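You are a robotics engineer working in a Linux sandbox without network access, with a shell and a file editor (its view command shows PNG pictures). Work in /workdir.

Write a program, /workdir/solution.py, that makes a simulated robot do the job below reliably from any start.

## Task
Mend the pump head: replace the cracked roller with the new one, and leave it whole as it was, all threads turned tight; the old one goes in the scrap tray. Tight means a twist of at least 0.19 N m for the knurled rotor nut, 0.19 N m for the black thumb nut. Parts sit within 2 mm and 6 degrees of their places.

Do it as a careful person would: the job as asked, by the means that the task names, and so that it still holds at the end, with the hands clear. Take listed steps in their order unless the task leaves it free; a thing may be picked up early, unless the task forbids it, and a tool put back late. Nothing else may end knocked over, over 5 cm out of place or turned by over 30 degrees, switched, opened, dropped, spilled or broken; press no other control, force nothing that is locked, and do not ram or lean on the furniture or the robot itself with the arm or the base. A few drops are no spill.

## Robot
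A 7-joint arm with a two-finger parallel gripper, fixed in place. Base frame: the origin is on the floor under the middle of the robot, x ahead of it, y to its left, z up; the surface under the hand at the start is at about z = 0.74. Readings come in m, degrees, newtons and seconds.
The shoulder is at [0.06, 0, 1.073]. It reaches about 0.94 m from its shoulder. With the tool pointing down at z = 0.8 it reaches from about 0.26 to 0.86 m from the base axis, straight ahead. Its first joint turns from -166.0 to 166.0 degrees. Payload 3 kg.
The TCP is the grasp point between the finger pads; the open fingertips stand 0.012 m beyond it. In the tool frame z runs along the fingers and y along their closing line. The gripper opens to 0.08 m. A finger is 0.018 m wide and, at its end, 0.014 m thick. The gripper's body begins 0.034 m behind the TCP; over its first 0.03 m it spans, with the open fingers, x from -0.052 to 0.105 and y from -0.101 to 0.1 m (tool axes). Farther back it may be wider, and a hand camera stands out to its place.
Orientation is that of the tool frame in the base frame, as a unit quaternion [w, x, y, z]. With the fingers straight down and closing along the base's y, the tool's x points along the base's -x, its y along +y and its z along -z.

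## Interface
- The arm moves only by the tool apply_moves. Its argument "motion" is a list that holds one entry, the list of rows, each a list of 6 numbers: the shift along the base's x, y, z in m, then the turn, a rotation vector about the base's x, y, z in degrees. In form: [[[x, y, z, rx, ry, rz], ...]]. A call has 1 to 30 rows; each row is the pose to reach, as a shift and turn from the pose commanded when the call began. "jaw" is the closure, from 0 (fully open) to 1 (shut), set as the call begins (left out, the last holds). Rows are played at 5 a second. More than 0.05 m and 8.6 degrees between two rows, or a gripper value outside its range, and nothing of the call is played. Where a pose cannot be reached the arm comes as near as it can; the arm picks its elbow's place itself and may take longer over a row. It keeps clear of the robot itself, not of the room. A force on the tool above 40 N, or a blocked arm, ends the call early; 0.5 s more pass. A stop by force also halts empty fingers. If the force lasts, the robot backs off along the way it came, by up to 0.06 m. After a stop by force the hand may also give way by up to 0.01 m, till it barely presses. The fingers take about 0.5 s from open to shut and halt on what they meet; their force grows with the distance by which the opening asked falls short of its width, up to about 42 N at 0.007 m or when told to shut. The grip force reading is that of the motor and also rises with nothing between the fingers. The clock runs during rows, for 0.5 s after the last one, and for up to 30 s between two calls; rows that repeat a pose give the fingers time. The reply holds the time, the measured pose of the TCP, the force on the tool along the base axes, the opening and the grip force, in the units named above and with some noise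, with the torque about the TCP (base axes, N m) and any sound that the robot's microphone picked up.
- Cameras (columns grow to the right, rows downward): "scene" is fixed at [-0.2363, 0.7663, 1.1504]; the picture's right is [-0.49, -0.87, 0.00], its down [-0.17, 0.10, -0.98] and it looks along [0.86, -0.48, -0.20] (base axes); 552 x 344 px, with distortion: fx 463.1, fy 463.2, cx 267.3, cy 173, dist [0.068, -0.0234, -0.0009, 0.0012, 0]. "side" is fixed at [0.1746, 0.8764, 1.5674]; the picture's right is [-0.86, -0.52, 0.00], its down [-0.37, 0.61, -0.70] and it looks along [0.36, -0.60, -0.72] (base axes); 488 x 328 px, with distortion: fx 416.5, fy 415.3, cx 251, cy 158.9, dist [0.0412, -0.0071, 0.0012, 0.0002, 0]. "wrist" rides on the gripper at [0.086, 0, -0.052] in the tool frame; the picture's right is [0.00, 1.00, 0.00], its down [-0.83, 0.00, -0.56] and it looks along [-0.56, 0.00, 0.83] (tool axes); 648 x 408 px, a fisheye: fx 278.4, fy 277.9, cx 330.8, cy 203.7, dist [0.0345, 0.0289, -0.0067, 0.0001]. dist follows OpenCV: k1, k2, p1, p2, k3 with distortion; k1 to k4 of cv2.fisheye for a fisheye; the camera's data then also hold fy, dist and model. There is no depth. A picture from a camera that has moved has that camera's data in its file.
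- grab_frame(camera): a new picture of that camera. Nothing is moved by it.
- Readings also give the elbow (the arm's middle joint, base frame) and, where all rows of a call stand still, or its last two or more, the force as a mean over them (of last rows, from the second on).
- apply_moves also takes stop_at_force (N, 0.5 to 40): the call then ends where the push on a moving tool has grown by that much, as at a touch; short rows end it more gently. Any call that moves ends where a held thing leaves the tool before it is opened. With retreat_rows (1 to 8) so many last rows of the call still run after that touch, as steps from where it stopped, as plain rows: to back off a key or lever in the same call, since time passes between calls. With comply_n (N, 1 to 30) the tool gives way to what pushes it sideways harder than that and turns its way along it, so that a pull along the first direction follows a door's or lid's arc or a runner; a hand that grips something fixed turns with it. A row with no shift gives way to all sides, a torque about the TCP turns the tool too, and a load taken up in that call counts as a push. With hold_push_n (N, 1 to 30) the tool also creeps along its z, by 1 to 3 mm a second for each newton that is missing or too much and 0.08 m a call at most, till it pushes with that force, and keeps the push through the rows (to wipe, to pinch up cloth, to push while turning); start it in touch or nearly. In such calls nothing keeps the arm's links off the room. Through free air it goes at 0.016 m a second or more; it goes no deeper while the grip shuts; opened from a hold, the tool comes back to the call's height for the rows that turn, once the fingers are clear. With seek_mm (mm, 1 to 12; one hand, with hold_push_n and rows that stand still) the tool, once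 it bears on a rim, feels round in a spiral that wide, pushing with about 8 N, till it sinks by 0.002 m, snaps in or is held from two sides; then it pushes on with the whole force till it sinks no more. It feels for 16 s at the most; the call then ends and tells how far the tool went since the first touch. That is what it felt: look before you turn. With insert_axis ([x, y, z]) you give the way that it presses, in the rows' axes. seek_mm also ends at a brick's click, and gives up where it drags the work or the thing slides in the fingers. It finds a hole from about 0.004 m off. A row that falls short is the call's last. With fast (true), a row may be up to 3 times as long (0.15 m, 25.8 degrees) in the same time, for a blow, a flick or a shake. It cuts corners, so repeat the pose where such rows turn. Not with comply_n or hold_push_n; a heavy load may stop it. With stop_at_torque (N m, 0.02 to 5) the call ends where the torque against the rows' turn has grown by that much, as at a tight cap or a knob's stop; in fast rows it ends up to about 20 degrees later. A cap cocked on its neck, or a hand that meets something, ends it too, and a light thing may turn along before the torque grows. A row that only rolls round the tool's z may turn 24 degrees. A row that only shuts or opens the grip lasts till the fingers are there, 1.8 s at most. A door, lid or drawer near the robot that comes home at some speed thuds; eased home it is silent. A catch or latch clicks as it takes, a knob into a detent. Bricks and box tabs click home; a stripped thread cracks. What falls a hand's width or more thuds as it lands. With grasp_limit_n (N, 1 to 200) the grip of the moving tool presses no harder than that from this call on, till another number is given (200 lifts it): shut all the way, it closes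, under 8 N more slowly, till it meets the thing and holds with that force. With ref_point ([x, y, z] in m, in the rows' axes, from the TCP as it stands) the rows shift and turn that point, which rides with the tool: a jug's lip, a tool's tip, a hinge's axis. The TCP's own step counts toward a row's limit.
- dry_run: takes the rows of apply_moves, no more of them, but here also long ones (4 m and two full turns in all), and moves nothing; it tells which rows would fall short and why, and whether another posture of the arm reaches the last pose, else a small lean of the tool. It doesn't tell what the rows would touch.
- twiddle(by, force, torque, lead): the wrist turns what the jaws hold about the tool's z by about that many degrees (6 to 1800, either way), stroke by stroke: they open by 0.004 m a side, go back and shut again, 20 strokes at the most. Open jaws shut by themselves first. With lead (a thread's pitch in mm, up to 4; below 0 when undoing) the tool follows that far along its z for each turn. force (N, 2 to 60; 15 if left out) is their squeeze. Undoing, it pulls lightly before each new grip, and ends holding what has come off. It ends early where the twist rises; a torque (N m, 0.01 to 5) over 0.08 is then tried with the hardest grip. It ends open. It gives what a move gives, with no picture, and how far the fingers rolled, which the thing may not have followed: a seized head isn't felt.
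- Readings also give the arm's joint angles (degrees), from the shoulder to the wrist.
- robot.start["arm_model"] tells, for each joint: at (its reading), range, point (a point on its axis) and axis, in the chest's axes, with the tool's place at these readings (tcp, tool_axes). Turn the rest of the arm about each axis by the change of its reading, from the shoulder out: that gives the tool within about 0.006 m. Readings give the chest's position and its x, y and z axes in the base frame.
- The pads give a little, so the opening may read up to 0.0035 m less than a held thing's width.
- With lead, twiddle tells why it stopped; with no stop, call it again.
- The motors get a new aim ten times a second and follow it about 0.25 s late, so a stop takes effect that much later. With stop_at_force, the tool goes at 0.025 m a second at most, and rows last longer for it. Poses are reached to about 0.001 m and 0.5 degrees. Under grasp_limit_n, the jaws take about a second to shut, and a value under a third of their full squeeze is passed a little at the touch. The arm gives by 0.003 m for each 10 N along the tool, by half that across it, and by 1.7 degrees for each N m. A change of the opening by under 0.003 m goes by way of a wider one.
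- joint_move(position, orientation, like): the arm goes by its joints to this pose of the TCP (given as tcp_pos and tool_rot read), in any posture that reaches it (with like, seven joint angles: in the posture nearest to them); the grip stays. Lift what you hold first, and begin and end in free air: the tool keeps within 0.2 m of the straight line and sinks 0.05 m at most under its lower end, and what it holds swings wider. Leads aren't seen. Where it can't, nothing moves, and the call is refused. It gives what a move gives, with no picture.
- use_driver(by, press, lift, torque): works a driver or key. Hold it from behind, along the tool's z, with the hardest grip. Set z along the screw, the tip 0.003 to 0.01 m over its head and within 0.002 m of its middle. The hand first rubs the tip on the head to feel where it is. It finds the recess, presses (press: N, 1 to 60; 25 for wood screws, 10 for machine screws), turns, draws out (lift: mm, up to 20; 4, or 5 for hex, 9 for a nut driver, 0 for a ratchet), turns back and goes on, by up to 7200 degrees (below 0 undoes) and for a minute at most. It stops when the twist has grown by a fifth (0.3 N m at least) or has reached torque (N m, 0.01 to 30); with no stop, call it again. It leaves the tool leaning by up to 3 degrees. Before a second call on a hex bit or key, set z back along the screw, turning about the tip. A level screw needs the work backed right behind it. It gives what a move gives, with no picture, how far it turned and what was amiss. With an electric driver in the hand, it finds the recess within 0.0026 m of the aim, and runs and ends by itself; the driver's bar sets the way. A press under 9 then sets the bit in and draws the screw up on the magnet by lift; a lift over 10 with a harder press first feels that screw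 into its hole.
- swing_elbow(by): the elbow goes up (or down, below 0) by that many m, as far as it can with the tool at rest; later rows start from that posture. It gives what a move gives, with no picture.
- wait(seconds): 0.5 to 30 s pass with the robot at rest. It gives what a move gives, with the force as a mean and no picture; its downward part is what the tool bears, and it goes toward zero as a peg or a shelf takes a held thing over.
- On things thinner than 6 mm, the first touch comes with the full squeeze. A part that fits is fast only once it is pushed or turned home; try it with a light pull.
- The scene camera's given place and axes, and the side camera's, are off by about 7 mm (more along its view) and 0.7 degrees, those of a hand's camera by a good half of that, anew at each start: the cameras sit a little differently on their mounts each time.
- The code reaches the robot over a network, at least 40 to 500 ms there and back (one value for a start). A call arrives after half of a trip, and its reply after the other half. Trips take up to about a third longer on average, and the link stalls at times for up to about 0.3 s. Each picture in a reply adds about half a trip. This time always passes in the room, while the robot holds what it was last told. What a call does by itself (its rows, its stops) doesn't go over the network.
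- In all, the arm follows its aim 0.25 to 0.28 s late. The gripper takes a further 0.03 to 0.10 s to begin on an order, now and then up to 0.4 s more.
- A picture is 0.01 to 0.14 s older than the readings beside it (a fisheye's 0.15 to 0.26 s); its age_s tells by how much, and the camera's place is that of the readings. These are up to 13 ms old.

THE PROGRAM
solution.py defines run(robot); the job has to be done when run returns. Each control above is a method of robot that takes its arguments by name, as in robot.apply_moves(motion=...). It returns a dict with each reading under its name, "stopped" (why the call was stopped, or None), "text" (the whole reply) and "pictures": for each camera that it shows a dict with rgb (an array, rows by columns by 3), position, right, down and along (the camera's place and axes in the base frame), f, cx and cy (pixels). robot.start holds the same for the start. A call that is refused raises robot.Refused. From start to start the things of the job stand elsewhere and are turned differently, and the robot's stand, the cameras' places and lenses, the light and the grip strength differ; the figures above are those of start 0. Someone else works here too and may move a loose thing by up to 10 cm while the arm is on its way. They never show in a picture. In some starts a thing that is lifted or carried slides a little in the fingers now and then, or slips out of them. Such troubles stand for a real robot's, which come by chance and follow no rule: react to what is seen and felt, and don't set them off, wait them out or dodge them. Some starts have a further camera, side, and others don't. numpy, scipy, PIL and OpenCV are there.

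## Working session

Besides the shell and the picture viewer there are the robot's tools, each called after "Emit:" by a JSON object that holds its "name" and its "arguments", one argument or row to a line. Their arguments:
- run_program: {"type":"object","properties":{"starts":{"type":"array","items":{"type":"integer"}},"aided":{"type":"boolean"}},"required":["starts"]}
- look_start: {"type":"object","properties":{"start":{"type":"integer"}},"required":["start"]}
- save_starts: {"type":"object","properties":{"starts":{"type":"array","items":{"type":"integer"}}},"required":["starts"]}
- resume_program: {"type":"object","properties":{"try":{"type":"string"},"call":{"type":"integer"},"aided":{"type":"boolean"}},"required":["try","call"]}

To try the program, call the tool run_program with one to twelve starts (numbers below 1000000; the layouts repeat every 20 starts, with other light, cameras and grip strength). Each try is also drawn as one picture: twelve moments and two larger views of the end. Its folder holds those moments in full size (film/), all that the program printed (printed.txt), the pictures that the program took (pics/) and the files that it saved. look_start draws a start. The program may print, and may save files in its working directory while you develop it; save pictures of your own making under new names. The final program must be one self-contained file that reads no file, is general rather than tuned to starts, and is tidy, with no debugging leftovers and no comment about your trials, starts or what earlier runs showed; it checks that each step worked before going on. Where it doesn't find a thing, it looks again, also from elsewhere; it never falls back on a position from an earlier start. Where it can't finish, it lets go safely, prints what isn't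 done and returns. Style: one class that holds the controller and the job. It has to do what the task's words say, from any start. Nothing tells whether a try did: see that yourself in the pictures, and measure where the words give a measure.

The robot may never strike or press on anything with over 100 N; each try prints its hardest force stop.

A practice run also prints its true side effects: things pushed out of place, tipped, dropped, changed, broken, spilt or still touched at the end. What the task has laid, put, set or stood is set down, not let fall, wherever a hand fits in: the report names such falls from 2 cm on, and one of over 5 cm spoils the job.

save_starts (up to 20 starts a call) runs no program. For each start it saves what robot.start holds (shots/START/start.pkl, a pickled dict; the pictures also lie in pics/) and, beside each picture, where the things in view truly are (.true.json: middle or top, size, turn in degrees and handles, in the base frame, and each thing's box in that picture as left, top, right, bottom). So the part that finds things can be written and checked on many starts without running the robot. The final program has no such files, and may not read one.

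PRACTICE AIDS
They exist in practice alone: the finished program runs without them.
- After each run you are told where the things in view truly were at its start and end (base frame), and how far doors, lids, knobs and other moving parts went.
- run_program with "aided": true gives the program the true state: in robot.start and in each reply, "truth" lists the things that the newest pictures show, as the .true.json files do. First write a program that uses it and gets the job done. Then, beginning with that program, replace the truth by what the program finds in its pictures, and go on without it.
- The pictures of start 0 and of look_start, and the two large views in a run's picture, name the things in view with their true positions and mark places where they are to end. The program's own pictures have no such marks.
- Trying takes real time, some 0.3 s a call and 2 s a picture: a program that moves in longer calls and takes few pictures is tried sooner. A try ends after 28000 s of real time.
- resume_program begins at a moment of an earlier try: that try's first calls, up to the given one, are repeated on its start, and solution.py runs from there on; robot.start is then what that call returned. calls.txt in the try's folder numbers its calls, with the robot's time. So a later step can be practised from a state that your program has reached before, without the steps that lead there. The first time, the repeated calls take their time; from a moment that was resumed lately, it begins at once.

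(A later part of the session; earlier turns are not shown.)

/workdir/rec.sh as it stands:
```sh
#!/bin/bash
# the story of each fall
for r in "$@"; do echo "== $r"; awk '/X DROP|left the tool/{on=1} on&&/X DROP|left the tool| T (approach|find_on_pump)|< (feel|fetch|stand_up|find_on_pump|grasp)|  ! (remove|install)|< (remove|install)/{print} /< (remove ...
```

Emit:
{"name": "run_program", "arguments": {
  "starts": [0,4,7],
  "aided": true
}}

```text
start 0: the program ran to its end; ended at 1047 s after 527 calls; force stops 0; side effects: none; picture: runs/019_start0/film.png
truly, at the start (base frame, m): roller middle [0.634, 0.464, 0.831], turned -45.0 degrees; roller middle [0.59, 0.452, 0.831], turned -45.0 degrees; roller middle [0.463, 0.345, 0.753], turned 147.0 degrees; rotor plate middle [0.619, 0.449, 0.853], turned -45.0 degrees; pump cover middle [0.615, 0.445, 0.899], turned -45.0 degrees; nylon spacer middle [0.566, 0.494, 0.897], turned -45.0 degrees; nylon spacer middle [0.664, 0.397, 0.897], turned -45.0 degrees; knurled rotor nut middle [0.615, 0.445, 0.868], turned -45.0 degrees; black thumb nut middle [0.566, 0.494, 0.907], turned -45.0 degrees; black thumb nut middle [0.664, 0.397, 0.907], turned -45.0 degrees; cracked roller middle [0.622, 0.42, 0.831], turned -45.0 degrees; scrap top [0.702, 0.193, 0.744], turned -57.0 degrees
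truly, at the end (base frame, m): roller middle [0.633, 0.463, 0.831], turned -45.0 degrees; roller middle [0.59, 0.452, 0.831], turned -45.0 degrees; roller middle [0.463, 0.345, 0.753], turned 147.0 degrees; rotor plate middle [0.619, 0.449, 0.853], turned -45.0 degrees; pump cover middle [0.332, 0.425, 0.751], turned -45.0 degrees; nylon spacer middle [0.652, 0.115, 0.744], turned -14.0 degrees; nylon spacer middle [0.564, 0.147, 0.744], turned -44.0 degrees; knurled rotor nut middle [0.584, 0.402, 0.818], turned 123.0 degrees; black thumb nut middle [0.417, 0.298, 0.746], turned 19.0 degrees; black thumb nut middle [0.468, 0.248, 0.746], turned 54.0 degrees; cracked roller middle [0.622, 0.42, 0.831], turned -45.0 degrees; scrap top [0.702, 0.193, 0.744], turned -57.0 degrees; pump leaflet middle [0.731, 0.61, 0.873], turned -44.0 degrees; roller pump middle [0.615, 0.445, 0.826], turned -45.0 degrees; spares dish middle [0.46, 0.573, 0.746], turned -39.0 degrees; scrap tray middle [0.702, 0.193, 0.751], turned -57.0 degrees
the thumb nut slipped out of the fingers
the spacer slipped out of the fingers
the rotor nut slipped out of the fingers
Stopped: the rotor nut was not found. Not done: take off the rotor nut; find the rotor's angle; take off the rotor plate; find the cracked roller; put the cracked roller in the scrap tray; fit the new roller; fit the rotor plate; fit the rotor nut; fit the cover; fit the spacer; fit the spacer; fit the thumb nut; fit the thumb nut.

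start 4: the program ran to its end; ended at 992 s after 544 calls; force stops 0; side effects: none; picture: runs/019_start4/film.png
truly, at the start (base frame, m): roller middle [0.626, -0.22, 0.831], turned -90.0 degrees; roller middle [0.587, -0.197, 0.831], turned -90.0 degrees; roller middle [0.4, -0.188, 0.753], turned -105.0 degrees; rotor plate middle [0.605, -0.22, 0.853], turned -90.0 degrees; pump cover middle [0.6, -0.22, 0.899], turned -90.0 degrees; nylon spacer middle [0.6, -0.151, 0.897], turned -90.0 degrees; nylon spacer middle [0.6, -0.289, 0.897], turned -90.0 degrees; knurled rotor nut middle [0.6, -0.22, 0.868], turned -90.0 degrees; black thumb nut middle [0.6, -0.151, 0.907], turned -90.0 degrees; black thumb nut middle [0.6, -0.289, 0.907], turned -90.0 degrees; cracked roller middle [0.587, -0.242, 0.831], turned -90.0 degrees; scrap top [0.525, -0.46, 0.744], turned -70.0 degrees
truly, at the end (base frame, m): roller middle [0.625, -0.221, 0.831], turned -90.0 degrees; roller middle [0.587, -0.198, 0.831], turned -90.0 degrees; roller middle [0.4, -0.188, 0.753], turned -105.0 degrees; rotor plate middle [0.605, -0.221, 0.853], turned -90.0 degrees; pump cover middle [0.387, -0.034, 0.751], turned -90.0 degrees; nylon spacer middle [0.398, -0.468, 0.744], turned -56.0 degrees; nylon spacer middle [0.353, -0.394, 0.744], turned -93.0 degrees; knurled rotor nut middle [0.543, -0.232, 0.818], turned -166.0 degrees; black thumb nut middle [0.347, -0.184, 0.746], turned 154.0 degrees; black thumb nut middle [0.356, -0.255, 0.746], turned 150.0 degrees; cracked roller middle [0.587, -0.243, 0.831], turned -90.0 degrees; scrap top [0.525, -0.46, 0.744], turned -70.0 degrees; hose barb middle [0.699, 0.175, 0.759], turned 90.0 degrees; hose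 barb middle [0.751, 0.175, 0.759], turned 90.0 degrees; spring washer middle [0.699, 0.229, 0.755], turned 90.0 degrees; brass thumb nut middle [0.751, 0.229, 0.757], turned 90.0 degrees
the thumb nut slipped out of the fingers
the spacer slipped out of the fingers
the rotor nut slipped out of the fingers
Stopped: row 1 steps farther than a row can; nothing moved. Not done: take off the rotor nut; find the rotor's angle; take off the rotor plate; find the cracked roller; put the cracked roller in the scrap tray; fit the new roller; fit the rotor plate; fit the rotor nut; fit the cover; fit the spacer; fit the spacer; fit the thumb nut; fit the thumb nut.

start 7: the program ran to its end; ended at 1206 s after 594 calls; force stops 0; side effects: none; picture: runs/019_start7/film.png
truly, at the start (base frame, m): roller middle [0.563, 0.464, 0.831], turned -45.0 degrees; roller middle [0.519, 0.452, 0.831], turned -45.0 degrees; roller middle [0.274, 0.603, 0.753], turned 174.0 degrees; rotor plate middle [0.548, 0.449, 0.853], turned -45.0 degrees; pump cover middle [0.544, 0.445, 0.899], turned -45.0 degrees; nylon spacer middle [0.496, 0.494, 0.897], turned -45.0 degrees; nylon spacer middle [0.593, 0.397, 0.897], turned -45.0 degrees; knurled rotor nut middle [0.544, 0.445, 0.868], turned -45.0 degrees; black thumb nut middle [0.496, 0.494, 0.907], turned -45.0 degrees; black thumb nut middle [0.593, 0.397, 0.907], turned -45.0 degrees; cracked roller middle [0.551, 0.42, 0.831], turned -45.0 degrees; scrap top [0.716, 0.289, 0.744], turned -74.0 degrees
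truly, at the end (base frame, m): roller middle [0.566, 0.429, 0.831], turned -60.0 degrees; roller middle [0.521, 0.429, 0.831], turned -60.0 degrees; roller middle [0.274, 0.603, 0.753], turned 174.0 degrees; rotor plate middle [0.548, 0.418, 0.853], turned -60.0 degrees; pump cover middle [0.264, 0.467, 0.751], turned -60.0 degrees; nylon spacer middle [0.462, 0.141, 0.744], turned 13.0 degrees; nylon spacer middle [0.414, 0.138, 0.744], turned -65.0 degrees; knurled rotor nut middle [0.491, 0.399, 0.818], turned 45.0 degrees; black thumb nut middle [0.347, 0.297, 0.746], turned 111.0 degrees; black thumb nut middle [0.5, 0.092, 0.746], turned -98.0 degrees; cracked roller middle [0.544, 0.39, 0.831], turned -60.0 degrees; scrap top [0.716, 0.289, 0.744], turned -74.0 degrees; scrap tray middle [0.716, 0.289, 0.751], turned -74.0 degrees; roller pump middle [0.544, 0.416, 0.826], turned -60.0 degrees; pump leaflet middle [0.747, 0.623, 0.873], turned -55.0 degrees
the thumb nut slipped out of the fingers
the spacer slipped out of the fingers
the rotor nut slipped out of the fingers
Stopped: the rotor nut was not found. Not done: take off the rotor nut; find the rotor's angle; take off the rotor plate; find the cracked roller; put the cracked roller in the scrap tray; fit the new roller; fit the rotor plate; fit the rotor nut; fit the cover; fit the spacer; fit the spacer; fit the thumb nut; fit the thumb nut.
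```

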